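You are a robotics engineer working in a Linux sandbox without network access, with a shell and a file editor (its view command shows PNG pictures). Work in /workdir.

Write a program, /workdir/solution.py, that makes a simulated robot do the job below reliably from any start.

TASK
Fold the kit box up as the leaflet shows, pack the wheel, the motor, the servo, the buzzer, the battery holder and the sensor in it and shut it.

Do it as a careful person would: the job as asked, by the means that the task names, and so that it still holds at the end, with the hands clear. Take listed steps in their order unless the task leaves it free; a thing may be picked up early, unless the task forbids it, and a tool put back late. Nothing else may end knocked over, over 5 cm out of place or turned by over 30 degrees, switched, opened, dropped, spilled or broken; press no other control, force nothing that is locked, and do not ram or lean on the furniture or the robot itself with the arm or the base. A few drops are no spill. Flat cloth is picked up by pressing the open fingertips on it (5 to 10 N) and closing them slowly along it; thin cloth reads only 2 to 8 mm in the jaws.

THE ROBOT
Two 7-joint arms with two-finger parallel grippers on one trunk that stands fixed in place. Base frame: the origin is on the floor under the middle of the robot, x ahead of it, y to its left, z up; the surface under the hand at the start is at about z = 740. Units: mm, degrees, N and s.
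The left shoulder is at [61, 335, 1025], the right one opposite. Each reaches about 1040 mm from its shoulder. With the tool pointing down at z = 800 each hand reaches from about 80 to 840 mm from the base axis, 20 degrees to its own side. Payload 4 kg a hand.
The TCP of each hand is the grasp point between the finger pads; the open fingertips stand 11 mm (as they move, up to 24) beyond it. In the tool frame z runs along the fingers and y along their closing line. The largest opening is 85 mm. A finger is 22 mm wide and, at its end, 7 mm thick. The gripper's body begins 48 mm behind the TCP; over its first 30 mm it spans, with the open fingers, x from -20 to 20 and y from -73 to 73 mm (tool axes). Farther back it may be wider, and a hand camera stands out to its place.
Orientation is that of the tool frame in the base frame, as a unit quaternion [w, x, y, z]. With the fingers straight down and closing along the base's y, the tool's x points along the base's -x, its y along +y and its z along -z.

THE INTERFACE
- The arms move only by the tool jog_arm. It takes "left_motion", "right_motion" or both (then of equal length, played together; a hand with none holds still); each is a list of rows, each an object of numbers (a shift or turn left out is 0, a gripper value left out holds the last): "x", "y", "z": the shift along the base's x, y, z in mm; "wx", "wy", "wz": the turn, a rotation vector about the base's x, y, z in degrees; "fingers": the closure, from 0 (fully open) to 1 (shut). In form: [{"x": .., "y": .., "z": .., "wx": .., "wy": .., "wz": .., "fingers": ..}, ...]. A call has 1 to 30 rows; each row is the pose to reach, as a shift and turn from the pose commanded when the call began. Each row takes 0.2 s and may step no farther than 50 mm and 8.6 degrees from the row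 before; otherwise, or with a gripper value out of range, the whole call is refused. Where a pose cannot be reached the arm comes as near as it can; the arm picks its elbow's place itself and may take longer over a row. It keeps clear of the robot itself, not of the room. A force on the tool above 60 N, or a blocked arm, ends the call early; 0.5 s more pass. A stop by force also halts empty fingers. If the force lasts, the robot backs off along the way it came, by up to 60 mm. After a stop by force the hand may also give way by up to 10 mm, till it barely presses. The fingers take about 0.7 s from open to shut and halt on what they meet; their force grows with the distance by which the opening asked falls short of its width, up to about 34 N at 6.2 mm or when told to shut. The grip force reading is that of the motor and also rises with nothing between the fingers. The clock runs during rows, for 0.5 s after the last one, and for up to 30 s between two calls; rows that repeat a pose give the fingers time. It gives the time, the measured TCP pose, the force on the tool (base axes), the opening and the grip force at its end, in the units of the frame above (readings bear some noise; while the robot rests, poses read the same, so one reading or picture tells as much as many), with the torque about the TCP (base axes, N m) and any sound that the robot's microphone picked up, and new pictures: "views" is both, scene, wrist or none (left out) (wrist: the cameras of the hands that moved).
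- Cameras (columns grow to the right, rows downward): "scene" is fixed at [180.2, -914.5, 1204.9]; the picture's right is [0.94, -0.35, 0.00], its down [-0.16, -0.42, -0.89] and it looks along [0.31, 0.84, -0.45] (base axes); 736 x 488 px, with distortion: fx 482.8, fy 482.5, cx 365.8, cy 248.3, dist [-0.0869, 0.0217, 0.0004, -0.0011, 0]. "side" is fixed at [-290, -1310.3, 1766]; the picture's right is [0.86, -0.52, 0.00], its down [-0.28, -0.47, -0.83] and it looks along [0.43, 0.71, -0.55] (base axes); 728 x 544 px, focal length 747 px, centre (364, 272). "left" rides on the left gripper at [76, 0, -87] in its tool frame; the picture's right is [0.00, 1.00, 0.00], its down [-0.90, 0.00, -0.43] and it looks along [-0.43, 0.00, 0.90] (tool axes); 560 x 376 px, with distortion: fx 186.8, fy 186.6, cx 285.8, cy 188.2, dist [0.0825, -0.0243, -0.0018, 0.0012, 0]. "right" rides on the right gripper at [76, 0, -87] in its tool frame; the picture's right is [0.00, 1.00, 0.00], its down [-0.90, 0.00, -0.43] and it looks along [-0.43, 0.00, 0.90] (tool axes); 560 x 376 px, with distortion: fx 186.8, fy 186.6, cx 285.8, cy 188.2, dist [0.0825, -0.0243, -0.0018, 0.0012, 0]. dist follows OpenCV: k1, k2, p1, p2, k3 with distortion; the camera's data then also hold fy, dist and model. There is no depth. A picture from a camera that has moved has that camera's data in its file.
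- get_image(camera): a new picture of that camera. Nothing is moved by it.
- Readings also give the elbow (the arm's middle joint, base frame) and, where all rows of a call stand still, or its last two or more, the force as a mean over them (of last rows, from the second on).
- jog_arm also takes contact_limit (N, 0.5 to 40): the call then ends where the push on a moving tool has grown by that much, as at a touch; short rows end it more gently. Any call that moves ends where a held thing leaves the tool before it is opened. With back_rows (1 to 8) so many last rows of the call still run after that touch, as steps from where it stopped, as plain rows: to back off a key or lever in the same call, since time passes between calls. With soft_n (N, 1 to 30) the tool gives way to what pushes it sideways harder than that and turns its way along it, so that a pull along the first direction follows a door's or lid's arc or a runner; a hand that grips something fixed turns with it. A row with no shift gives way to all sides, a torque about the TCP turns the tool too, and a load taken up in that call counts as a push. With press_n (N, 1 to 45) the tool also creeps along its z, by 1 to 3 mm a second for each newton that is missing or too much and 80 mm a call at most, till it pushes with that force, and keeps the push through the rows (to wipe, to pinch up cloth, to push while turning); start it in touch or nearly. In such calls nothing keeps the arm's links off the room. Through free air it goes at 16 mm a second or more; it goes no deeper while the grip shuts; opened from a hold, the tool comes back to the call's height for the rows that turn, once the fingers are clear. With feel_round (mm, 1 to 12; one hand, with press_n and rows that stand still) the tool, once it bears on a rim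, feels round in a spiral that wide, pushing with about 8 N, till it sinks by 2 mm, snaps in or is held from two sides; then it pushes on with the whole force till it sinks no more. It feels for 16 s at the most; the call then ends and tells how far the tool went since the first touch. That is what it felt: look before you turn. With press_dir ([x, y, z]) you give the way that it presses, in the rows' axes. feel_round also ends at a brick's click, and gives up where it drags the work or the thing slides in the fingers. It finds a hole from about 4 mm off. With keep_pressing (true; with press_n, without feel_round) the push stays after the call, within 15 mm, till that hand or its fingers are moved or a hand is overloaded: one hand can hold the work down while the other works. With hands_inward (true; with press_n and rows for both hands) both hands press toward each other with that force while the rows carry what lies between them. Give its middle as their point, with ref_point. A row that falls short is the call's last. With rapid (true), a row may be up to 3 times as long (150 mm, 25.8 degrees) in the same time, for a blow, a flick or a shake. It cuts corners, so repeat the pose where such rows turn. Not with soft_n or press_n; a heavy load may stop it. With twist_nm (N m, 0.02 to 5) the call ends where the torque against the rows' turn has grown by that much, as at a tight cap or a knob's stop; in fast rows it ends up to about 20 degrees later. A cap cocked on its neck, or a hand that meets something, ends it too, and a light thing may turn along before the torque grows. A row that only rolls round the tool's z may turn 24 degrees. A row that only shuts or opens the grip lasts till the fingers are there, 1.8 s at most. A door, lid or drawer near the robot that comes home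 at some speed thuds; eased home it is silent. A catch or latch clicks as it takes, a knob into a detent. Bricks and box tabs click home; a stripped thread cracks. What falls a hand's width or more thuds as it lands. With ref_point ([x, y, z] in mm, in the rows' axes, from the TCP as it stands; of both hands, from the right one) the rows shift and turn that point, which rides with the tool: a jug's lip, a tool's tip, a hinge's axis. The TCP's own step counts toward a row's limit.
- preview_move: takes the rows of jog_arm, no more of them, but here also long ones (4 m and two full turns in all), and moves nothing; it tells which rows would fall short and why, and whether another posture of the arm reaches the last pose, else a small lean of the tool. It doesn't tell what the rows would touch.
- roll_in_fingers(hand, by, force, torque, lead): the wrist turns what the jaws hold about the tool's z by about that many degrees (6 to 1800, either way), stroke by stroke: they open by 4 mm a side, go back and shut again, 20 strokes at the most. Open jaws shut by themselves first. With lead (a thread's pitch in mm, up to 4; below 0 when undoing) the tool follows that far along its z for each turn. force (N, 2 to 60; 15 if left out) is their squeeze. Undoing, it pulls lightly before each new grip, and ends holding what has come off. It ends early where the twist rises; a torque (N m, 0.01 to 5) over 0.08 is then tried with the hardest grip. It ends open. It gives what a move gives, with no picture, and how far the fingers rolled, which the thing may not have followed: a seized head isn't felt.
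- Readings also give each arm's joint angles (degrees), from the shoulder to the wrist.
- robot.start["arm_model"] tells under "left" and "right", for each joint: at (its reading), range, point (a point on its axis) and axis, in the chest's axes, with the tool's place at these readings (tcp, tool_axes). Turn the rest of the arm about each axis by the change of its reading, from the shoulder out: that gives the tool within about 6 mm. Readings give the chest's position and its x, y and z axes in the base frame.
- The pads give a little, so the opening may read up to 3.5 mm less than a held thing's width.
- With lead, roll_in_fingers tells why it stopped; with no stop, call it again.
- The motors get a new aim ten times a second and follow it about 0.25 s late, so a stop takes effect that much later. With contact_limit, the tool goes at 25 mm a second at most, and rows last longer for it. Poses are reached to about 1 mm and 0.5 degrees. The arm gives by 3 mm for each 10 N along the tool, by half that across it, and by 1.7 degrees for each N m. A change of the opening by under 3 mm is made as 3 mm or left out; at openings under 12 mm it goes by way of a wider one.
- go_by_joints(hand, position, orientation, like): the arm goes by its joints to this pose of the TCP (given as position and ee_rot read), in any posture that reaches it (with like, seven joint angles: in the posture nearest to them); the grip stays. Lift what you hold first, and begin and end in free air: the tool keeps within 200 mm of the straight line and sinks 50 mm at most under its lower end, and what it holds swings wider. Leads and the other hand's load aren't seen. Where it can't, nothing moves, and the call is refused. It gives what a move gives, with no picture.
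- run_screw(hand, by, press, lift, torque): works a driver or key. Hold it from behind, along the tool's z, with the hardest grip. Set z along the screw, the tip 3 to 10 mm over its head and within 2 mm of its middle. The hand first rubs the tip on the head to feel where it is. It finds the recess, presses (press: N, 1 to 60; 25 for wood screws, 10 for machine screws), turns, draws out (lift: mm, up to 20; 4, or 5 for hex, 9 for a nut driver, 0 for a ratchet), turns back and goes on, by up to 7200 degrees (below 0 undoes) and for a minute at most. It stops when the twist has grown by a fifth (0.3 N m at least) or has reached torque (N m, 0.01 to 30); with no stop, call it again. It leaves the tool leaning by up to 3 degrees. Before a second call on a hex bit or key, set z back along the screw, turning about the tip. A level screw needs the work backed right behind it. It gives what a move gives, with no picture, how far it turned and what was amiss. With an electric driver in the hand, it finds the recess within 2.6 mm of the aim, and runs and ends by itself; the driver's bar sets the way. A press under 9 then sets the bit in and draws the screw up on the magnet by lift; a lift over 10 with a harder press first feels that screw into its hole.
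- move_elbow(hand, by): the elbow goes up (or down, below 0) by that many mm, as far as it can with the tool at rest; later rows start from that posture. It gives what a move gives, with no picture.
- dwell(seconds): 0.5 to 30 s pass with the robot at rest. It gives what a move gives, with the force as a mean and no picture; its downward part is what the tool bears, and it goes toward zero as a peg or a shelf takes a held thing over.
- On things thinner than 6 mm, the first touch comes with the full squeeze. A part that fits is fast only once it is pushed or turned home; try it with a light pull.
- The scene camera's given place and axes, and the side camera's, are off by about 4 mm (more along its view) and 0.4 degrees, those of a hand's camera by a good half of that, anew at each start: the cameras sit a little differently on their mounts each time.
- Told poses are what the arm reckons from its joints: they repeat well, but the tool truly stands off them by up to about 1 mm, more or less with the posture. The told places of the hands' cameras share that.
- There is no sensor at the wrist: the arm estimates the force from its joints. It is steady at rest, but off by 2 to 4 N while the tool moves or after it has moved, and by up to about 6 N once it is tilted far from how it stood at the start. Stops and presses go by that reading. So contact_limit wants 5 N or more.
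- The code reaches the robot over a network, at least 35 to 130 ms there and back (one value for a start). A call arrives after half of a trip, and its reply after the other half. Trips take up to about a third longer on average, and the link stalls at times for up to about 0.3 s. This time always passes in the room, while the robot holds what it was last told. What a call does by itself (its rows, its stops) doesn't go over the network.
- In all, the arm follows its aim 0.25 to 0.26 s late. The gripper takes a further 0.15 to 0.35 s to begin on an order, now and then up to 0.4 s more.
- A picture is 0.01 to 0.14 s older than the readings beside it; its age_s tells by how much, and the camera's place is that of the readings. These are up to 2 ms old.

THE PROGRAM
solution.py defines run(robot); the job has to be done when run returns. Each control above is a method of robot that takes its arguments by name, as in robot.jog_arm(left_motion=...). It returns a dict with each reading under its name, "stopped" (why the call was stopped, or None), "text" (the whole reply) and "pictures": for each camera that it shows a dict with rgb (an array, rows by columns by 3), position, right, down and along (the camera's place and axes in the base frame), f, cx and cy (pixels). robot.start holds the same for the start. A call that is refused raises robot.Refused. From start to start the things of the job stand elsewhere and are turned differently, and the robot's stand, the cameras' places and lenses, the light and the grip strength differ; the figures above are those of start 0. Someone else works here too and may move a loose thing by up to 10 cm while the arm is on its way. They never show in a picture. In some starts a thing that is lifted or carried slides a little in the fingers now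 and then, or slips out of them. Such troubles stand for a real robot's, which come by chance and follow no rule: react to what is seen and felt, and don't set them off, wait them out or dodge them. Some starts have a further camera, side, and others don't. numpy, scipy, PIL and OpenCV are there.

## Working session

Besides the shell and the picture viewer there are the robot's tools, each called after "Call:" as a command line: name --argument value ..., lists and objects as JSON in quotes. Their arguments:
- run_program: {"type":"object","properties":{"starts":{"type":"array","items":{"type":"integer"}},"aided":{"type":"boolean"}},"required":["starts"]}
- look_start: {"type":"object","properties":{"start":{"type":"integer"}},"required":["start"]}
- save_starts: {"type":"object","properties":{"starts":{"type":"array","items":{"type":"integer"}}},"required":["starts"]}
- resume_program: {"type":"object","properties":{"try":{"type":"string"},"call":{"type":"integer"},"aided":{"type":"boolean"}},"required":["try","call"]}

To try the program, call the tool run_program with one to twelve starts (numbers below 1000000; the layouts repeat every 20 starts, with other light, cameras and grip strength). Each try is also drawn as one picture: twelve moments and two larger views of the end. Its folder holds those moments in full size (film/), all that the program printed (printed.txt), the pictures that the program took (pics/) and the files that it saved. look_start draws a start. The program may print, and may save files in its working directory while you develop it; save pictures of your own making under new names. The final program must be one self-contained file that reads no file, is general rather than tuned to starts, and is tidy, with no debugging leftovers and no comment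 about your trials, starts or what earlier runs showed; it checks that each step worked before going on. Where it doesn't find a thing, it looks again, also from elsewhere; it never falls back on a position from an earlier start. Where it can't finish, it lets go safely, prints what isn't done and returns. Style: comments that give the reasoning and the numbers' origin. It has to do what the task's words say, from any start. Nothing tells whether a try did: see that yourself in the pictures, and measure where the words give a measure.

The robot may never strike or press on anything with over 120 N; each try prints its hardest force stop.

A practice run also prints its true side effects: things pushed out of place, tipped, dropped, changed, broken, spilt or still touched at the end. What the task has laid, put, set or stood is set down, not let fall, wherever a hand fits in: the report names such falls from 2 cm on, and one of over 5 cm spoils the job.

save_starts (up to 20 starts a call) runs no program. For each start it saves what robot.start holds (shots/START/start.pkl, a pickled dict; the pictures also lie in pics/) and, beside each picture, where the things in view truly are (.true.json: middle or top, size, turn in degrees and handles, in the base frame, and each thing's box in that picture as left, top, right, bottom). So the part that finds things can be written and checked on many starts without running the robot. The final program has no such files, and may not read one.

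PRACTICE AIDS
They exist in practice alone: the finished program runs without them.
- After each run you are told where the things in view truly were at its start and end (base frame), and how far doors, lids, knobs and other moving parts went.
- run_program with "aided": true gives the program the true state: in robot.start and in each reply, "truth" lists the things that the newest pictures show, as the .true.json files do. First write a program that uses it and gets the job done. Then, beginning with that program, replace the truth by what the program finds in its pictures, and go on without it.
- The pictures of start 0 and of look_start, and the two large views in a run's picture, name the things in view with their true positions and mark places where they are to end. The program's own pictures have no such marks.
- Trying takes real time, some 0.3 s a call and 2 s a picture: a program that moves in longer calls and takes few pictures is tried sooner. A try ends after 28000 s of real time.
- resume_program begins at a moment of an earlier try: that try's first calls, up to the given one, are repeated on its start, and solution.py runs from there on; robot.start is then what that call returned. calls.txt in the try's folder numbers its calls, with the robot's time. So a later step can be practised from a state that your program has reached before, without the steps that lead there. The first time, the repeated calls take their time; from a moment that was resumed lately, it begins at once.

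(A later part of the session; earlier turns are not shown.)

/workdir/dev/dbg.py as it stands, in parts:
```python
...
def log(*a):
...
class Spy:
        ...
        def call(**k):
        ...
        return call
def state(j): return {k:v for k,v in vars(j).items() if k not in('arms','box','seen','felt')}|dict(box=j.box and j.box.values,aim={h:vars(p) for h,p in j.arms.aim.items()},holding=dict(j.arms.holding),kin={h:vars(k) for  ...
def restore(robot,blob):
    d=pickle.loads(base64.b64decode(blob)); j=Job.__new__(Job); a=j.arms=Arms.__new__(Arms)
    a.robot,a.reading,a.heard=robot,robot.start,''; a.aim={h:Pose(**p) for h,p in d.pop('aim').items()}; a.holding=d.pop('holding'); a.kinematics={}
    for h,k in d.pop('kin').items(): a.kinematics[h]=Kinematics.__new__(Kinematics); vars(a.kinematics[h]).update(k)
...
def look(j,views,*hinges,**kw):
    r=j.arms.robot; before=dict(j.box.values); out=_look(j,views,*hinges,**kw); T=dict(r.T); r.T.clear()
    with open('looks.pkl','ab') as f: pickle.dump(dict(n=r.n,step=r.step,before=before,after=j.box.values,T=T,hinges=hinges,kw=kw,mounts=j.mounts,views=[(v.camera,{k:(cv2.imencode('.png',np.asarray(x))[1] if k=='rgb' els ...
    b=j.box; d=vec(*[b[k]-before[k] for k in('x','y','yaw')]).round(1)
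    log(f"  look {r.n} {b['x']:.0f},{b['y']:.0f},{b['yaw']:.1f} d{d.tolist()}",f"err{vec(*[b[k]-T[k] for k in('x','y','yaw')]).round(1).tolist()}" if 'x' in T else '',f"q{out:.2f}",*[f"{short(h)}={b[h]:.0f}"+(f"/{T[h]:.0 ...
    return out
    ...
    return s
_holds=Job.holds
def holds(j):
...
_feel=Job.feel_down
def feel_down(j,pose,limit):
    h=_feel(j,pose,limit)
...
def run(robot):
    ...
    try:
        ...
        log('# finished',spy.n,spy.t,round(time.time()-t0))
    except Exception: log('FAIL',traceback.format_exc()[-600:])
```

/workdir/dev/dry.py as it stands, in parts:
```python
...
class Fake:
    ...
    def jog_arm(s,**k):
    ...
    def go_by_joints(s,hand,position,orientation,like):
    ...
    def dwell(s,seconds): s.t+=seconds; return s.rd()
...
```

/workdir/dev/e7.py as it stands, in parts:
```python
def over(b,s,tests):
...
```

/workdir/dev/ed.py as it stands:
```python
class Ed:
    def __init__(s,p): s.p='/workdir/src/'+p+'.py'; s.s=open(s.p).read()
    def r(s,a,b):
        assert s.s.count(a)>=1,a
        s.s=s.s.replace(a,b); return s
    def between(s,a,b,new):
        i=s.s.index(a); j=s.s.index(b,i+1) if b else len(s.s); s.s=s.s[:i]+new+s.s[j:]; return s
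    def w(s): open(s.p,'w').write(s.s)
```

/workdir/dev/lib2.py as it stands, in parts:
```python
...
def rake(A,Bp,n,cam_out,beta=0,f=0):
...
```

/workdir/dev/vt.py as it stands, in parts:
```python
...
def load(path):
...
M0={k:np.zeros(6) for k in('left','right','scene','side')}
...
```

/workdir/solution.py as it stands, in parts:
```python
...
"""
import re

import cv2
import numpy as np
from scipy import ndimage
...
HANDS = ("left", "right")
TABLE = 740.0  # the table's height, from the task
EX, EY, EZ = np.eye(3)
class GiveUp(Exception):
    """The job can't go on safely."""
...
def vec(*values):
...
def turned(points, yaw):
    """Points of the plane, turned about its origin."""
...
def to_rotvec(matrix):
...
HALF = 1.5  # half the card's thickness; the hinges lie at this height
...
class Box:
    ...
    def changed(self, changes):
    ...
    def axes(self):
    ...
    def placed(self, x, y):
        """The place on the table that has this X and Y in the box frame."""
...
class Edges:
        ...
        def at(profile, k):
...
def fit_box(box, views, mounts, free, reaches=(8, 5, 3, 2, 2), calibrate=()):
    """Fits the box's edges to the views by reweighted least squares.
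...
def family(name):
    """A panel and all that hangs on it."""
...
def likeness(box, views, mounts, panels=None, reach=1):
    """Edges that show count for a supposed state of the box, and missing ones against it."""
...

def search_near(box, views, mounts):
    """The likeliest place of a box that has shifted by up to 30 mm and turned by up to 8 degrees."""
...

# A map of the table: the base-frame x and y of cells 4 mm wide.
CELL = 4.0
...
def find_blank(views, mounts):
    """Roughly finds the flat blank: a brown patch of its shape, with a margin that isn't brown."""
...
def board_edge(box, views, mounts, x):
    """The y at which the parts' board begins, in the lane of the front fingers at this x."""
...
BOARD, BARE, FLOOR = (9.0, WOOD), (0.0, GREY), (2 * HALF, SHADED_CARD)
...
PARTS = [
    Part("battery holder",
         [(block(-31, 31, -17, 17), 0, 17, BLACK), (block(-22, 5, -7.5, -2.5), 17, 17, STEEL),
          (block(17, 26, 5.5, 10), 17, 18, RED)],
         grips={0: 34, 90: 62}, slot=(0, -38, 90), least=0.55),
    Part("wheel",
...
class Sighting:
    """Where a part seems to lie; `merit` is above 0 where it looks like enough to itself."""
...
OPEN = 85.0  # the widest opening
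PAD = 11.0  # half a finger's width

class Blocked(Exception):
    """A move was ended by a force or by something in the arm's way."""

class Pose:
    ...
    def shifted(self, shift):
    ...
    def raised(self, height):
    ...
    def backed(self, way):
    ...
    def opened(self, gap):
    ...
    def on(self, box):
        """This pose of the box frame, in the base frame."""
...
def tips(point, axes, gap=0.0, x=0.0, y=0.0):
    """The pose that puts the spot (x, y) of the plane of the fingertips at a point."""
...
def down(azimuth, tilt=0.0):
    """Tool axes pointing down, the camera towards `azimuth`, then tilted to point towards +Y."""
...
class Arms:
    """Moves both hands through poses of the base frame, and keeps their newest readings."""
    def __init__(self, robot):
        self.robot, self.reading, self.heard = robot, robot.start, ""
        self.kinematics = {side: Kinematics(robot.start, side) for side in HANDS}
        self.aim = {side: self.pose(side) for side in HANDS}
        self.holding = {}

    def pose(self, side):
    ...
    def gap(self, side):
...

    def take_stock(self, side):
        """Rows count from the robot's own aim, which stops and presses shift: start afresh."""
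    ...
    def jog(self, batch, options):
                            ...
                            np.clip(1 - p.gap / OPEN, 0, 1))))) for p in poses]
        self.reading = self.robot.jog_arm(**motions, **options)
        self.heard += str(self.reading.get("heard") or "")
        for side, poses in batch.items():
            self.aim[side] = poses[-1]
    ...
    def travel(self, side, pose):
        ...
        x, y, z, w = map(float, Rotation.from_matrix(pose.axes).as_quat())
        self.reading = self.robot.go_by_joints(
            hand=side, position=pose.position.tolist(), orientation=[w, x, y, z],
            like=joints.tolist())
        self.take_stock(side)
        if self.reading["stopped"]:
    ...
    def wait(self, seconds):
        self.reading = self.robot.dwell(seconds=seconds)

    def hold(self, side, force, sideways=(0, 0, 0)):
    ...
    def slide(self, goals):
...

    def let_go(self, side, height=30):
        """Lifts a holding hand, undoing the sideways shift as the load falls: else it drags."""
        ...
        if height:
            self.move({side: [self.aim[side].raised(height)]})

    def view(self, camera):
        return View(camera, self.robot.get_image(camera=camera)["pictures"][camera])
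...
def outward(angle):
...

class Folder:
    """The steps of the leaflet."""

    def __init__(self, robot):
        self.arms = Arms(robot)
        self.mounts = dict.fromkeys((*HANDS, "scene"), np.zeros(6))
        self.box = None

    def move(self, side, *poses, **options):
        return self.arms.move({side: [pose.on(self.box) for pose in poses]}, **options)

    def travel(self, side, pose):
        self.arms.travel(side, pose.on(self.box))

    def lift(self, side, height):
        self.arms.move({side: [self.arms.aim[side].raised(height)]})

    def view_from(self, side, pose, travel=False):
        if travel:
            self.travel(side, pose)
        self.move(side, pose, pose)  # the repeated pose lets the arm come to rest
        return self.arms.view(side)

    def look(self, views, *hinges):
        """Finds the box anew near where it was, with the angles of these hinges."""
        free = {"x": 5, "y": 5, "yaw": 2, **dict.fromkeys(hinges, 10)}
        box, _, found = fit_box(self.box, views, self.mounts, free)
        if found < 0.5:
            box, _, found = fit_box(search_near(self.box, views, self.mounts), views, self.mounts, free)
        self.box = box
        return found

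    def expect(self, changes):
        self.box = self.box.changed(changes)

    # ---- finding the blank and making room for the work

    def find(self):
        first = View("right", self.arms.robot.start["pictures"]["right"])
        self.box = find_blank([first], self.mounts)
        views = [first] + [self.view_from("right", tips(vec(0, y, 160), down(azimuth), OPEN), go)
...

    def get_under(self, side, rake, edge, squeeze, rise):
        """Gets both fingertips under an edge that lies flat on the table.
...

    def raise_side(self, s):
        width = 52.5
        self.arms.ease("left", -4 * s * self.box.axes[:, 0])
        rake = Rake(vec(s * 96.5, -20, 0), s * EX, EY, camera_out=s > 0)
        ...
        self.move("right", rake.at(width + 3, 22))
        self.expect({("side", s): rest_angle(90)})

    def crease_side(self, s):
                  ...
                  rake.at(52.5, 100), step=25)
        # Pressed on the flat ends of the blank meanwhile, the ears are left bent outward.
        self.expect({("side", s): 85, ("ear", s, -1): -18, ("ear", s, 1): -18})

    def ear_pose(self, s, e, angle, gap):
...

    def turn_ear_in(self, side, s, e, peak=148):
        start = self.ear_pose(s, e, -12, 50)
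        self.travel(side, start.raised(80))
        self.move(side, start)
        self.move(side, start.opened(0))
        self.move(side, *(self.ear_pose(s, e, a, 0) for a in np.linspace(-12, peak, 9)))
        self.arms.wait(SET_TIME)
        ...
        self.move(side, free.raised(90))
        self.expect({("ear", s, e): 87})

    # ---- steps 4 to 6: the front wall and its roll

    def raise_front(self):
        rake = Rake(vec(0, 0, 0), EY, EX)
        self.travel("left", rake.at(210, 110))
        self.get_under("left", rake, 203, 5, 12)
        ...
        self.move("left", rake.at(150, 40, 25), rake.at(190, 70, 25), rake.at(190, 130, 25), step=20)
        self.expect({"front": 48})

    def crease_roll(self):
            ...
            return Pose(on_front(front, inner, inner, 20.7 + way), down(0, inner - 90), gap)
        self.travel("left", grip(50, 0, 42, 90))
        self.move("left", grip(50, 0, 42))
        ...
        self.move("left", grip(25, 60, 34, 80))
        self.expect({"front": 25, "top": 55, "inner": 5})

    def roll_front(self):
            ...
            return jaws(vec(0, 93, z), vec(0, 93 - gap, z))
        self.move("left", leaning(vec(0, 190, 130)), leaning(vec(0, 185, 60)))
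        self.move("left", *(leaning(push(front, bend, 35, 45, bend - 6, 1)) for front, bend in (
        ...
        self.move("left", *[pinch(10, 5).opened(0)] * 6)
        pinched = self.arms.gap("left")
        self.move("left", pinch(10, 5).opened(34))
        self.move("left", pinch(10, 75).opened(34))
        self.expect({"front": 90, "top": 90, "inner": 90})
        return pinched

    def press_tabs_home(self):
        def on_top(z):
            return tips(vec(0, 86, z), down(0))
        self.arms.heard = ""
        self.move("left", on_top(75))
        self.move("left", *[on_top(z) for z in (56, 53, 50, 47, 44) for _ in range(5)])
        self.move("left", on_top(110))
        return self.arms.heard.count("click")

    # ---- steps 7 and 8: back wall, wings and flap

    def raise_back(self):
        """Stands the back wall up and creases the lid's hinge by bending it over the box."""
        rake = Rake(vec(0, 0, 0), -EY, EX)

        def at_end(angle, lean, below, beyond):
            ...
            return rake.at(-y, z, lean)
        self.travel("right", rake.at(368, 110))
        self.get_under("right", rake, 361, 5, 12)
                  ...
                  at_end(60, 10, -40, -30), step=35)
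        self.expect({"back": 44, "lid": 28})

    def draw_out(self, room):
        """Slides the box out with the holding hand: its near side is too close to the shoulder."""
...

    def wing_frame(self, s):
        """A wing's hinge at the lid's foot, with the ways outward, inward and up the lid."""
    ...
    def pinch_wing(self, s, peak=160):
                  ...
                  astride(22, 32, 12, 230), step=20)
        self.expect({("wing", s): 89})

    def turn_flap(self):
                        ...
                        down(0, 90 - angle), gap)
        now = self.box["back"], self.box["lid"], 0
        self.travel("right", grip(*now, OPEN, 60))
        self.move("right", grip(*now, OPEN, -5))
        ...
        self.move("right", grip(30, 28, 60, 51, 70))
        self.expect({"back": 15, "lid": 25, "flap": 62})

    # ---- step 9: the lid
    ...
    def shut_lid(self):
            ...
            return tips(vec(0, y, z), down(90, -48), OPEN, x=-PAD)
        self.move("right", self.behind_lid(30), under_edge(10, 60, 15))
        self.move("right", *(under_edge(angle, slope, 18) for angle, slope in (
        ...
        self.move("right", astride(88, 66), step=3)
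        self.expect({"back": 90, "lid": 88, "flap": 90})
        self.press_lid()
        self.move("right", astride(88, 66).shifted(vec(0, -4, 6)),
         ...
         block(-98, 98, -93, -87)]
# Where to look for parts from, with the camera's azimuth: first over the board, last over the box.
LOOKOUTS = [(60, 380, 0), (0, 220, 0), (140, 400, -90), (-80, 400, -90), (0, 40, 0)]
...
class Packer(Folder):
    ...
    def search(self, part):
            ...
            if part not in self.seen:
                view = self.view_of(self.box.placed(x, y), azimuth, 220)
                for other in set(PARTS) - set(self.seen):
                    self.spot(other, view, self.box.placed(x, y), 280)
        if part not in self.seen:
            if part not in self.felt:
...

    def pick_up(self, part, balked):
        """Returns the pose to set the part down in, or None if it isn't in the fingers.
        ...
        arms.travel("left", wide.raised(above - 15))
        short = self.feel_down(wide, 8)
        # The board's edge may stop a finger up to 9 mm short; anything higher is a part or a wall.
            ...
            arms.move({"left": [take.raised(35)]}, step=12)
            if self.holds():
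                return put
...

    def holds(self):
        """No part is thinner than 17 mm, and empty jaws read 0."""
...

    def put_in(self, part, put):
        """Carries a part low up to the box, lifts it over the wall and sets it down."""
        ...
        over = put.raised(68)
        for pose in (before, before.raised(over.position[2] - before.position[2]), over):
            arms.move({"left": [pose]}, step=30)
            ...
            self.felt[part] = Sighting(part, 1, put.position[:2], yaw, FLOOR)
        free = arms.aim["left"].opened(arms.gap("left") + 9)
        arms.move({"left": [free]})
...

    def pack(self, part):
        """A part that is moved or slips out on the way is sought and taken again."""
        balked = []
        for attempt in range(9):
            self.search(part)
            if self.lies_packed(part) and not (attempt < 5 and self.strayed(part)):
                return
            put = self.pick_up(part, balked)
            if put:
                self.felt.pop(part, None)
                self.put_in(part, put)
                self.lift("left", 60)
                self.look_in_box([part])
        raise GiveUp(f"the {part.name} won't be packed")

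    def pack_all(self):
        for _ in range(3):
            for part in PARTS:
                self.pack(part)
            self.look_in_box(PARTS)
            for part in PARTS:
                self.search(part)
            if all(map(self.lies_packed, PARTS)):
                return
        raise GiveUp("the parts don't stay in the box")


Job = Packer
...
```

```bash
cd /workdir && python3 - <<'E'
exec(open('/workdir/dev/ed.py').read())
e=Ed('c_see')
e.between('def search_near(','# A map of the table','''def search_near(box, views, mounts, span):
    """The likeliest place of a box that has shifted by up to `span` and turned a little."""
    shifts = np.arange(-span, span + 1, 10)
    places = [box.changed({"x": box["x"] + x, "y": box["y"] + y, "yaw": box["yaw"] + yaw})
              for x in shifts for y in shifts for yaw in (-6, -3, 0, 3, 6)]
    return max(places, key=lambda place: likeness(place, views, mounts, reach=5))


''').w()

e=Ed('e_arm')
e.r('''class Blocked(Exception):
    """A move was ended by a force or by something in the arm's way."""''','''class Mishap(Exception):
    """A move was refused, or ended by a force; with the hands freed, the step may be tried again."""''').r('Blocked(','Mishap(')
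e.r('''    def take_stock(self, side):''','''    def call(self, control, **arguments):
        try:
            self.reading = control(**arguments)
        except self.robot.Refused as refusal:
            raise Mishap(str(refusal)) from refusal
        self.clicks += str(self.reading.get("heard")).count("click")

    def take_stock(self, side):''')
e.r('''self.robot, self.reading, self.heard = robot, robot.start, ""''','''self.robot, self.reading, self.clicks = robot, robot.start, 0''')
e.r('''        self.holding = {}
''','''        self.holding = {}  # the force of each hand that holds the box down
''')
e.r('''        self.reading = self.robot.jog_arm(**motions, **options)
        self.heard += str(self.reading.get("heard") or "")
''','''        self.call(self.robot.jog_arm, **motions, **options)
''')
e.r('''        self.reading = self.robot.go_by_joints(
            hand=side, position=pose.position.tolist(), orientation=[w, x, y, z],
            like=joints.tolist())
''','''        self.call(self.robot.go_by_joints, hand=side, position=pose.position.tolist(),
                  orientation=[w, x, y, z], like=joints.tolist())
''')
e.r('self.reading = self.robot.dwell(seconds=seconds)','self.call(self.robot.dwell, seconds=seconds)')
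e.r('''    def view(self, camera):''','''    def lift(self, side, height):
        self.move({side: [self.aim[side].raised(height)]})

    def feel_down(self, side, pose, limit):
        """Lowers the hand to a pose or a touch; returns how far above the pose it ends."""
        self.move({side: [pose]}, step=4, contact_limit=limit)
        return self.pose(side).position[2] - pose.position[2]

    def holds_part(self, side):
        """No part is thinner than 17 mm, and card no thicker than 10."""
        return self.aim[side].gap == 0 and self.gap(side) > 14

    def free(self, side):
        """Sets down what the hand holds, opens it a little and draws it back along the fingers."""
        if side in self.holding:
            self.let_go(side, 0)
        self.take_stock(side)
        if self.holds_part(side):
            self.feel_down(side, self.aim[side].raised(-100), 6)
        loose = self.aim[side].opened(min(self.gap(side) + 12, OPEN))
        self.move({side: [loose]})
        self.move({side: [loose.backed(80)]}, step=15)

    def view(self, camera):''')
e.r('''    def let_go(self, side, height=30):''','''    def let_go(self, side, height):''').r('''            self.move({side: [self.aim[side].raised(height)]})

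    def lift''','''            self.lift(side, height)

    def lift''')
e.w()

e=Ed('f_pack')
e.between('    def feel_down(','    def pick_up(','')
e.between('    def holds(self)','    def put_in(','')
e.r('self.feel_down(wide, 8)','arms.feel_down("left", wide, 8)').r('self.holds()','arms.holds_part("left")').r('self.lift("left", 60)','self.arms.lift("left", 60)')
e.between('        for pose in (before, before.raised(','        free = arms.aim','''        path = [before, before.raised(over.position[2] - before.position[2]), over]
        for pose in path:
            arms.move({"left": [pose]}, step=30)
            if not arms.holds_part("left"):
                return
        if arms.feel_down("left", put.raised(-4), 6) > 30:
            # Higher than any part: the box isn't where it was.  The part goes back meanwhile.
            arms.move({"left": path[::-1] + [start]}, step=30)
            arms.feel_down("left", start.raised(-45), 6)
        elif arms.holds_part("left"):
            yaw = self.seen[part].yaw + to_rotvec(put.axes @ start.axes.T)[2]
            self.felt[part] = Sighting(part, 1, put.position[:2], yaw, FLOOR)
''')
e.between('# Where to look for parts from','WAYS =','''# Places in front of the left arm to look for parts from, each with the camera's azimuth.
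LOOKOUTS = [(515, 260, 0), (455, 60, 0), (600, 280, -90), (370, 280, -90), (455, -120, 0)]
''')
e.r('''                view = self.view_of(self.box.placed(x, y), azimuth, 220)
                for other in set(PARTS) - set(self.seen):
                    self.spot(other, view, self.box.placed(x, y), 280)
''','''                view = self.view_of(vec(x, y), azimuth, 220)
                for other in [other for other in PARTS if other not in self.seen]:
                    self.spot(other, view, vec(x, y), 280)
''')
e.between('    def pack(self, part):',None,'''    def pack(self, part):
        """A part that is moved or slips out on the way is sought and taken again."""
        self.clear_for_packing()
        balked = []
        for attempt in range(6):
            self.search(part)
            if self.lies_packed(part) and not (attempt < 4 and self.strayed(part)):
                return
            put = self.pick_up(part, balked)
            if put:
                self.felt.pop(part, None)
                self.put_in(part, put)
                self.arms.lift("left", 60)
                self.look_in_box([part])

    def clear_for_packing(self):
        self.release()
        self.travel("right", self.behind_lid(240))

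    def pack_strays(self):
        """Takes stock of the box, and fetches back what has left it."""
        self.look_in_box(PARTS)
        for part in PARTS:
            self.pack(part)


''')
e.r('''        self.clear_for_packing()
        balked''','''        balked''').between('    def clear_for_packing','    def pack_strays','')
e.w()

e=Ed('f_fold')
e.between('class Folder:','    def get_under(','''class Folder:
    """The steps of the leaflet, with the looks that guide and check them."""

    def __init__(self, robot):
        self.arms = Arms(robot)
        self.mounts = dict.fromkeys(HANDS, np.zeros(6))
        self.box = None
        self.first_x = None  # where the blank lay: beyond that, the leaflet may stand
        self.room = None  # where the blank is to be folded

    def move(self, side, *poses, **options):
        return self.arms.move({side: [pose.on(self.box) for pose in poses]}, **options)

    def travel(self, side, pose):
        self.arms.travel(side, pose.on(self.box))

    # ---- looking

    def view_from(self, side, x, y, z, azimuth):
        self.travel(side, tips(vec(x, y, z), down(azimuth), OPEN))
        return self.arms.view(side)

    def go_aside(self, side):
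        """Takes a hand to where it overlooks its end of the box and is out of the other's way."""
        if side == "left":
            y, z, azimuth = (80, 170, 90) if self.box["inner"] > 60 else (160, 150, -90)
        else:
            y, z, azimuth = (-210, 300, 90) if self.box["back"] > 5 else (-150, 150, 90)
        self.travel(side, tips(vec(0, y, z), down(azimuth), OPEN))

    def overview(self, side):
        self.go_aside(side)
        return self.arms.view(side)

    def expect(self, changes):
        self.box = self.box.changed(changes)

    def look(self, views, *hinges, spans=(0, 30, 110)):
        """Finds the box anew with the angles of these hinges, searching ever wider for it.

        Returns the share of its outline that is found: over a half for a true fit, less otherwise.
        """
        springy = ("back", "lid") if self.box["back"] > 5 else ()
        free = {"x": 5, "y": 5, "yaw": 2, **dict.fromkeys(hinges + springy, 10)}
        best, most = self.box, 0.35
        for span in spans:
            guess = search_near(self.box, views, self.mounts, span) if span else self.box
            box, _, found = fit_box(guess, views, self.mounts, free)
            if found > most:
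                best, most = box, found + 0.05
            if found > 0.5:
                break
        self.box = best
        return found

    def folded(self, views, goal, slack=25):
        """Whether these hinges have come to their angles, rather than stopped on the way there."""
        before = {hinge: self.box[hinge] for hinge in goal}
        panels = list({panel for hinge in goal for panel in family(hinge)})
        self.expect(goal)
        self.look(views, *goal, spans=(0,))

        def rating(box):
            return likeness(box, views, self.mounts, panels, 2)
        short = max((self.box.changed({hinge: before[hinge] + k * (goal[hinge] - before[hinge])
                                       for hinge in goal}) for k in np.arange(0, 0.71, 0.05)),
                    key=rating)
        # A panel seen edge on shows little either way; four more edge samples are real evidence.
        if rating(short) > rating(self.box) + 4:
            self.box = short
        return (self.look(views, *goal) > 0.4
                and all(abs(self.box[hinge] - goal[hinge]) < slack for hinge in goal))

    def lies_at(self, side, x, y):
        self.look([self.overview(side)])
        return np.hypot(self.box["x"] - x, self.box["y"] - y) < 35 and abs(self.box["yaw"]) < 15

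    # ---- finding the blank and making room for the work

    def find(self):
        """Finds the blank from where the right hand starts, or else from elsewhere."""
        place = {"x": 10, "y": 10, "yaw": 3}
        for lookout in (None, (450, -200), (400, -420), (450, 0)):
            if lookout:
                self.arms.travel("right", tips(vec(*lookout, TABLE + 300), down(90), OPEN))
            views = [self.arms.view("right")]
            self.box = find_blank(views, self.mounts)
            if fit_box(self.box, views, self.mounts, place)[2] < 0.3:
                continue
            # Views from three sides also tell how the camera sits on its mount.
            views += [self.view_from("right", 0, y, 160, azimuth)
                      for y, azimuth in ((-60, -50), (-130, 20), (-30, 120))]
            box, mounts, found = fit_box(self.box, views, self.mounts, place, calibrate=["right"])
            if found > 0.6:
                self.box, self.mounts, self.first_x = box, mounts, box["x"]
                # The front fingers need 255 mm before the box's middle, the left arm y below -140.
                board = board_edge(box, views, mounts, min(self.first_x + 35, 450))
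                self.room = min(self.first_x - 30, 450), min(board - 255, -140)
                return
        raise GiveUp("the flat box isn't to be seen")

    def aim_left_camera(self):
        """Tells how the left camera sits on its mount, from the blank as the right one saw it."""
        self.look([self.view_from("right", 0, -230, 160, 90)])
        views = [self.view_from("left", x, 110, 160, azimuth) for x, azimuth in ((40, -150), (-10, 0))]
        _, self.mounts, _ = fit_box(self.box, views, self.mounts, {"x": 0.5, "y": 0.5, "yaw": 0.1},
                                    calibrate=["left"])

    def make_room(self):
        """Slides the blank square to the robot, and clear of the parts' board and the leaflet."""
        goal = self.box.changed({"x": self.room[0], "y": self.room[1], "yaw": 0})
        touch = {"left": tips(vec(0, 55, 2 * HALF + 5), down(0, -25)),
                 "right": tips(vec(0, -260, 2 * HALF + 5), down(0, 25))}
        for side in ("right", "left"):
            self.travel(side, touch[side].raised(100))
        self.arms.move({side: [pose.on(self.box)] for side, pose in touch.items()})
        self.arms.slide({side: pose.on(goal) for side, pose in touch.items()})
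        self.box = goal
        for side in HANDS:
            self.arms.lift(side, 60)

    def draw_out(self):
        """Slides the box out with the holding hand: its near side is too close to the shoulder."""
        shift = min(self.first_x + 35, 460) - self.box["x"]
        if shift > 15:
            self.arms.let_go("left", 0)
            self.arms.slide({"left": self.arms.aim["left"].shifted(shift * EX)})
            self.expect({"x": self.box["x"] + shift})
            self.arms.lift("left", 70)

    def wing_room(self):
        """Where the right hand reaches both wings without folding its elbow to the end."""
        return min(self.first_x + 65, 455), -195

    def shift_box(self):
        """Takes the box by its locked front wall and slides it to where the wings are turned."""
        self.release()
        grip = tips(vec(0, 88.3, 25), down(0))
        self.travel("left", grip.opened(50).raised(80))
        self.move("left", grip.opened(50))
        self.move("left", grip)
        self.expect(dict(zip(("x", "y", "yaw"), (*self.wing_room(), 0))))
        self.move("left", grip, step=15, twist=2)
        self.move("left", grip.opened(40))
        self.move("left", grip.opened(40).raised(80))

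    # ---- holding the box while the other hand works

    def release(self):
        for side in list(self.arms.holding):
            self.arms.let_go(side, 100)
            self.go_aside(side)

    def pin(self, side, pose, force):
        """Has this hand press on the box, unless it does already, and looks from the other."""
        if side in self.arms.holding:
            return
        self.release()
        self.look([self.overview(side)])
        self.travel(side, pose.raised(90))
        self.move(side, pose.raised(8))
        self.arms.hold(side, force)
        if self.arms.pose(side).position[2] < pose.on(self.box).position[2] - 8:
            raise Mishap("the holding fingers have slipped off")

    def hold_floor(self, side, y, tilt):
        """Pins the floor with shut fingers, leaning away from where the other hand works."""
        if side not in self.arms.holding:
            self.pin(side, tips(vec(0, y, 2 * HALF), down(0, tilt)), 35)
            self.look([self.overview("left" if side == "right" else "right")])

    def hold_front(self, tilt, force):
        """Pins the locked front wall with the open left fingers, leaning away from the lid."""
        self.pin("left", tips(vec(0, 88.5, 56), down(90, -tilt), OPEN, x=PAD), force)

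''')
e.r('''        """Has this hand press on the box, unless it does already, and looks from the other."""
        if side in self.arms.holding:
            return
''','''        """Has this hand take over, and press the box down at this pose."""
''')
# sides
e.r('''    def raise_side(self, s):
        width = 52.5
''','''    def fold_side(self, s):
        self.hold_floor("left", 55, -35)
        if s < 0:
            self.draw_out()
            self.hold_floor("left", 55, -35)
        self.travel("right", tips(vec(s * 150, -20, 130), down(0), OPEN))
        self.raise_side(s)
        self.crease_side(s)

    def raise_side(self, s):
        width = 52.5
''').r('''        self.expect({("side", s): rest_angle(90)})
''','').r('''        # Pressed on the flat ends of the blank meanwhile, the ears are left bent outward.
        self.expect({("side", s): 85, ("ear", s, -1): -18, ("ear", s, 1): -18})
''','''        # Pressed on the flat ends of the blank meanwhile, the ears are left bent outward.
        self.expect({("ear", s, -1): -12, ("ear", s, 1): -12})
''')
e.r('''    def turn_ear_in(self, side, s, e, peak=148):
        start = self.ear_pose(s, e, -12, 50)
''','''    def turn_ear_in(self, s, e, peak=148):
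        side, now = "left" if e > 0 else "right", self.box["ear", s, e]
        self.hold_floor(*(("right", -50, 35) if e > 0 else ("left", 55, -35)))
        start = self.ear_pose(s, e, now, 50)
''').r('np.linspace(-12, peak, 9)','np.linspace(now, peak, 9)').r('''        self.expect({("ear", s, e): 87})
''','')
e.r('''    def raise_front(self):
''','''    def raise_front(self):
        self.hold_floor("right", -50, 35)
''').r('''        self.expect({"front": 48})
''','')
e.r('''        self.travel("left", grip(50, 0, 42, 90))''','''        self.hold_floor("right", -50, 35)
        self.travel("left", grip(50, 0, 42, 90))''').r('''        self.expect({"front": 25, "top": 55, "inner": 5})
''','')
e.r('''        self.move("left", leaning(vec(0, 190, 130)), leaning(vec(0, 185, 60)))''','''        self.hold_floor("right", -50, 35)
        self.move("left", leaning(vec(0, 190, 130)), leaning(vec(0, 185, 60)))''')
e.r('''        pinched = self.arms.gap("left")
''','''        # Wall, ear and inner wall are 9 mm of card; more means that something is caught.
        rolled = self.arms.gap("left") < 12
''').r('''        self.expect({"front": 90, "top": 90, "inner": 90})
        return pinched
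''','''        if rolled:
            self.press_tabs_home()
''')
e.between('    def press_tabs_home(','    # ---- steps 7','''    def press_tabs_home(self):
        """Presses on the wall's top, in the middle and else over each tab, till both have clicked."""
        for x in (0, -45, 45):
            if self.arms.clicks < 2:
                self.move("left", tips(vec(x, 86, 75), down(0)))
                self.move("left", *[tips(vec(x, 86, z), down(0))
                                    for z in (56, 53, 50, 47, 44) for _ in range(5)])
                self.move("left", tips(vec(x, 86, 75), down(0)))

    def front_locked(self):
        self.arms.lift("left", 40)
        return (self.folded([self.view_from("left", 0, 150, 170, 0)],
                            {"front": 90, "top": 90, "inner": 90}, 15) and self.arms.clicks >= 2)

''')
e.r('''        self.travel("right", rake.at(368, 110))''','''        self.hold_front(35, 30)
        self.look([self.view_from("right", 0, -220, 170, 90)])
        self.travel("right", rake.at(368, 110))''').r('''        self.expect({"back": 44, "lid": 28})
''','''        self.arms.lift("right", 50)
''')
e.between('''    def draw_out(self, room):''','    def wing_frame(','''    def fold_wing(self, s):
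        self.hold_floor("left", 20, -10)
        if self.box["wing", s] < 45:
            self.turn_wing(s)
            self.look([self.overview("right")], ("wing", s))
        self.pinch_wing(s)

''')
e.r('''        self.expect({("wing", s): 89})
''','')
e.r('''        now = self.box["back"], self.box["lid"], 0
''','''        self.hold_floor("left", 20, -10)
        now = self.box["back"], self.box["lid"], max(self.box["flap"], 0)
''').r('''        self.expect({"back": 15, "lid": 25, "flap": 62})
''','''        self.expect({"back": 16, "lid": 25})
''')
e.r('''        self.move("right", self.behind_lid(30), under_edge(10, 60, 15))''','''        self.travel("right", self.behind_lid(240))
        self.hold_front(48, 25)
        self.move("right", self.behind_lid(30), under_edge(10, 60, 15))''').r('''        self.expect({"back": 90, "lid": 88, "flap": 90})
''','')
e.s+='''    def is_shut(self):
        views = [self.view_from("left", 0, 110, 170, 90), self.view_from("right", 0, -150, 170, 90)]
        return self.folded(views, {"back": 88, "lid": 92, "flap": 87}, 8)


'''
e.w()
E
cat > src/g_run.py <<'E'
# ---------------------------------------------------------------------------- the job

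TRIES = 3


class Job(Packer):
    def steps(self):
        """Yields each step's name, what does it, and what tells whether it has worked."""
        def seen_from(side, goal, slack=25):
            return lambda: self.folded([self.overview(side)], goal, slack)

        def seen_in_profile(goal):
            return lambda: self.folded([self.view_from("left", 0, 150, 170, 0)], goal)
        sides = {1: "far", -1: "near"}
        yield "finding the box", self.find, lambda: self.room is not None
        yield ("finding the box with the left camera", self.aim_left_camera,
               lambda: self.look([self.arms.view("left")]) > 0.5)
        yield "making room", self.make_room, lambda: self.lies_at("right", *self.room)
        for s, name in sides.items():
            yield (f"the {name} side", partial(self.fold_side, s),
                   seen_from("right", {("side", s): 86}))
        for e, end, side in ((-1, "back", "right"), (1, "front", "left")):
            for s, name in sides.items():
                yield (f"the {name} {end} ear", partial(self.turn_ear_in, s, e),
                       seen_from(side, {("ear", s, e): 86}))
        yield "the front wall", self.raise_front, seen_in_profile({"front": 48})
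        yield "creasing its top", self.crease_roll, seen_in_profile({"front": 30, "top": 53})
        yield "rolling and locking it", self.roll_front, self.front_locked
        yield "the back wall and lid", self.raise_back, self.lid_stands
        yield "moving the box", self.shift_box, lambda: self.lies_at("left", *self.wing_room())
        for s, name in sides.items():
            yield (f"the lid's {name} wing", partial(self.fold_wing, s),
                   seen_from("right", {("wing", s): 91}, 14))
        yield ("the lid's flap", self.turn_flap,
               lambda: self.folded([self.view_from("right", 0, -240, 280, 0)], {"flap": 60}))
        for part in PARTS:
            yield f"packing the {part.name}", partial(self.pack, part), partial(self.lies_packed, part)
        yield "keeping all six parts in", self.pack_strays, lambda: all(map(self.lies_packed, PARTS))
        yield "shutting the lid", self.shut_lid, self.is_shut

    def free_hands(self):
        """The working hand goes first, so that the box is still held as it draws back."""
        for side in sorted(HANDS, key=lambda side: side in self.arms.holding):
            with suppress(Mishap):
                self.arms.free(side)
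            with suppress(Mishap):
                self.arms.lift(side, max(TABLE + 150 - self.arms.aim[side].position[2], 0))

    def do(self, action, check):
        for _ in range(TRIES):
            try:
                action()
            except Mishap as mishap:
                print("Freeing the hands:", mishap)
                self.free_hands()
            with suppress(Mishap):
                if check():
                    return
        raise GiveUp(f"it hasn't worked in {TRIES} tries")


def run(robot):
    job = Job(robot)
    steps = list(job.steps())
    for index, (name, action, check) in enumerate(steps):
        try:
            job.do(action, check)
        except GiveUp as reason:
            job.free_hands()
            print(f"Stopped at {name}: {reason}.")
            print("Not done:", "; ".join(name for name, *_ in steps[index:]))
            return
    print("The box is folded, packed and shut.")
E
python3 - <<'E'
exec(open('/workdir/dev/ed.py').read())
Ed('a_base').r('import re\n','import re\nfrom contextlib import suppress\nfrom functools import partial\n').w()
Ed('f_fold').r('''    def fold_wing(self, s):''','''    def lid_stands(self):
        return self.folded([self.view_from("right", 0, -210, 300, 90)], {"back": 44, "lid": 27}, 20)

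    def fold_wing(self, s):''').w()
Ed('f_pack').r('''        balked = []
''','''        if self.arms.holding:
            self.travel("right", self.behind_lid(240))
            self.release()
        balked = []
''').w()
s=open('/workdir/dev/dbg.py').read()
s=s.replace("a.robot,a.reading,a.heard=robot,robot.start,'';","a.robot,a.reading,a.clicks=robot,robot.start,d.pop('clicks',2);").replace("|dict(box=j.box and j.box.values,","|dict(clicks=j.arms.clicks,box=j.box and j.box.values,")
i=s.index('_holds=Job.holds'); j=s.index("CAMS=(")
s=s[:i]+'''_holds=Arms.holds_part
def holds(a,side):
    g=a.gap(side)
    if abs(g-a.__dict__.get('_g',0))>.5: log(f"  gap {a.robot.n} {g}")
    a._g=g; return _holds(a,side)
Arms.holds_part=holds
_feel=Arms.feel_down
def feel_down(a,side,pose,limit):
    h=_feel(a,side,pose,limit)
    if not(-1.5<h<(1.5 if limit==8 else 5)): log(f"  short {a.robot.n} {h:.1f} limit {limit}")
    return h
Arms.feel_down=feel_down
def print(*a): log('  PRINT',*a)
NAMES='find aim room far near ear+- ear-- ear++ ear-+ frontup crease roll back shift wing+ wing- flap pack-bat pack-whe pack-ser pack-mot pack-buz pack-sen all shut'.split()
def steps(j):
    def checked(check):
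        def f():
            ok=check()
            if not ok: log('  CHECK FAILED',j.arms.robot.n)
            return ok
        return f
    S=list(j.steps()); assert len(S)==len(NAMES)
    return [(n,partial(j.do,a,checked(c))) for n,(_,a,c) in zip(NAMES,S)]
'''+s[j:]
s=s.replace("    except Exception: log('FAIL',traceback.format_exc()[-600:])","    except GiveUp as e: log('FAIL',e); j.free_hands()\n    except Exception: log('FAIL',traceback.format_exc()[-600:])")
s=s.replace("T=dict(r.T); r.T.clear()\n","T=dict(r.T)\n    if kw: return out\n    r.T.clear()\n")
open('/workdir/dev/dbg.py','w').write(s)
E
./mkd; cat > dev/h2.py <<'E'
exec(open('/workdir/dev/vt.py').read())
o=[]
for k in range(20):
    V=[load(f'shots/{k}/pics/000_right.png')]; b=find_blank(V,M0); t0=time.time(); o.append(round(fit_box(b,V,M0,{"x":10,"y":10,"yaw":3})[2],2))
print(*o)
t0=time.time(); search_near(b,V,M0,30); print(time.time()-t0)
E
python3 dev/h2.py; python3 -m pyflakes solution.py 2>&1 | head
```

```text
0.89 0.89 0.77 0.89 0.92 0.87 0.83 0.79 0.9 0.86 0.91 0.93 0.63 0.45 0.5 0.86 0.9 0.88 0.81 0.89
5.114789962768555
python3.13: No module named pyflakes
```

```bash
cd /workdir && python3 - <<'E'
exec(open('/workdir/dev/ed.py').read())
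Ed('f_fold').r('''        self.arms.lift("left", 40)
        return (self.folded(''','''        self.arms.lift("left", 40)
        if self.arms.clicks >= 2:
            # The roll draws the sides square by their ears.
            self.expect({hinge: 90 for s in (-1, 1) for hinge in family(("side", s))})
        return (self.folded(''').w()
E
cat > dev/dry2.py <<'E'
import pickle,types,glob,sys
exec(''.join(open(f).read() for f in sorted(glob.glob('/workdir/src/[a-z]_*.py'))))
start=pickle.load(open('/workdir/shots/0/start.pkl','rb'))
class FA(Arms):
    def __init__(s): super().__init__(types.SimpleNamespace(start=start)); s.P=[]; s.clicks=0
    def move(s,paths,**k):
        for h,ps in paths.items(): s.aim[h]=ps[-1]; s.P+=[('j',h,p) for p in ps]
    def travel(s,h,p): s.aim[h]=p; s.P.append(('t',h,p))
    def pose(s,h): return s.aim[h] if hasattr(s,'aim') else super().pose(h)
    def wait(s,t): pass
    def view(s,c): pass
    def gap(s,h): return 9
def dry(x0,y):
    j=Job(types.SimpleNamespace(start=start)); j.arms=a=FA(); j.box=Box(x0,y,0); j.first_x=x0; j.room=(min(x0-30,450),y)
    j.look=lambda *a,**k:1; j.folded=lambda v,g,s=0:(j.expect(g),1)[1]; out=[]
    for name,act,chk in list(j.steps())[1:]:
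        if name.startswith(('pack','keep')):
            j.release(); continue
        a.P=[]; act(); chk(); w={}
        for kind,h,p in a.P:
            q,room=a.kinematics[h].posture(p); L=a.kinematics[h].limits; m=np.minimum(q-L[:,0],L[:,1]-q)
            if room<w.get(kind,(999,))[0]: w[kind]=(room,h[0],m.argmin()+1)
        out.append((name,' '.join(f"{k}{v[0]:4.0f}{v[1]}{v[2]}" for k,v in sorted(w.items()))))
    return out
R=[dry(*a) for a in ((376,-140),(376,-250),(450,-140),(527,-140),(527,-250))]
for rows in zip(*R): print(rows[0][0][:22].ljust(22),*[r[1].ljust(17)+'|' for r in rows])
E
time python3 dev/dry2.py; grep -h "look.* q" runs/057*/log.txt | awk '$2<25{print $3}' | tr '\n' ' '
```

```text
449,-161,-7.6 433,-145,-3.0 422,-121,-17.3 405,-136,-6.6 477,-134,-20.7 462,-140,-8.5 440,-40,7.0 419,-126,0.8 381,-96,-12.1 362,-131,-4.4 468,-45,-15.6 450,-124,-5.1 511,-101,12.8 463,-135,2.0 528,-113,4.6 470,-136,0.2 Traceback (most recent call last):
  File "/workdir/dev/dry2.py", line 25, in <module>
    R=[dry(*a) for a in ((376,-140),(376,-250),(450,-140),(527,-140),(527,-250))]
       ~~~^^^^
  File "/workdir/dev/dry2.py", line 19, in dry
    a.P=[]; act(); chk(); w={}
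            ~~~^^
  File "<string>", line 1000, in aim_left_camera
  File "<string>", line 341, in fit_box
AttributeError: 'NoneType' object has no attribute 'camera'

real	0m0.685s
user	0m0.721s
sys	0m0.092s
```

```bash
cd /workdir && sed -i 's/^def dry(x0,y):/fit_box=lambda b,v,m,*a,**k:(b,m,1)\ndef dry(x0,y):/' dev/dry2.py && time python3 dev/dry2.py
```

```text
finding the box with t t  24r4          | t  29r4          | t  37r4          | t  42l6          | t  23l4          |
making room            j  21r4 t  18r4  | j  35r4 t  19r4  | j  33r4 t  30r4  | j  38r4 t  36r4  | j  50r6 t  36r4  |
the far side           j  23l4 t  18r4  | j  22r4 t  19r4  | j  34l4 t  30r4  | j  39l4 t  36r4  | j  42r4 t  36r4  |
the near side          j  -0r4 t  12r4  | j  -9r4 t   4r4  | j   7r4 t  19r4  | j   6r4 t  17r4  | j  -2r4 t  10r4  |
the far back ear       j  33r4 t  29r4  | j  31r4 t  30r4  | j  42r4 t  37r4  | j  40r4 t  36r4  | j  38r4 t  36r4  |
the near back ear      j   3r4 t   9r4  | j   3r4 t   9r4  | j  11r4 t  17r4  | j  10r4 t  15r4  | j  10r4 t  15r4  |
the far front ear      j  20r4 t  22r4  | j  26r4 t  28r4  | j  30r4 t  31r4  | j  28r4 t  29r4  | j  30l4 t  35r4  |
the near front ear     j  20l7 t  19l7  | j  12l7 t  12l7  | j  24l7 t  24l7  | j  24l7 t  23l7  | j  16l7 t  16l7  |
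the front wall         j  26l4 t  40l4  | j  36l4 t  50l6  | j  34l4 t  48l4  | j  33l4 t  46l4  | j  42l4 t  46l6  |
creasing its top       j  24l4 t  23l4  | j  13l6 t  30l4  | j  31l6 t  32l4  | j  31l4 t  30l4  | j   4l6 t  36l4  |
rolling and locking it j  20l4 t  53l4  | j  26l4 t  50l6  | j  29l4 t  54l6  | j  27l4 t  55l6  | j  32l4 t  46l6  |
the back wall and lid  j  20r4 t  29r4  | j  24r4 t  30r4  | j  29r4 t  37r4  | j  27r4 t  36r4  | j  28r7 t  33l7  |
moving the box         j  31l4 t  36l7  | j  44l4 t  30l7  | j  40l4 t  37l7  | j  38l4 t  37l7  | j  51l4 t  33l7  |
the lid's far wing     j  13r7 t  13r7  | j  13r7 t  13r7  | j  12r7 t  12r7  | j  12r7 t  12r7  | j  12r7 t  12r7  |
the lid's near wing    j   4r4 t  24r4  | j   4r4 t  24r4  | j   6r4 t  26r4  | j   6r4 t  26r4  | j   6r4 t  26r4  |
the lid's flap         j  29r4 t  36r6  | j  29r4 t  36r6  | j  31r4 t  35r6  | j  31r4 t  35r6  | j  31r4 t  35r6  |
shutting the lid       j  27r4 t  22r6  | j  27r4 t  22r6  | j  30r4 t  22r6  | j  30r4 t  22r6  | j  30r4 t  22r6  |
real	1m19.869s
user	1m19.765s
sys	0m0.068s
```

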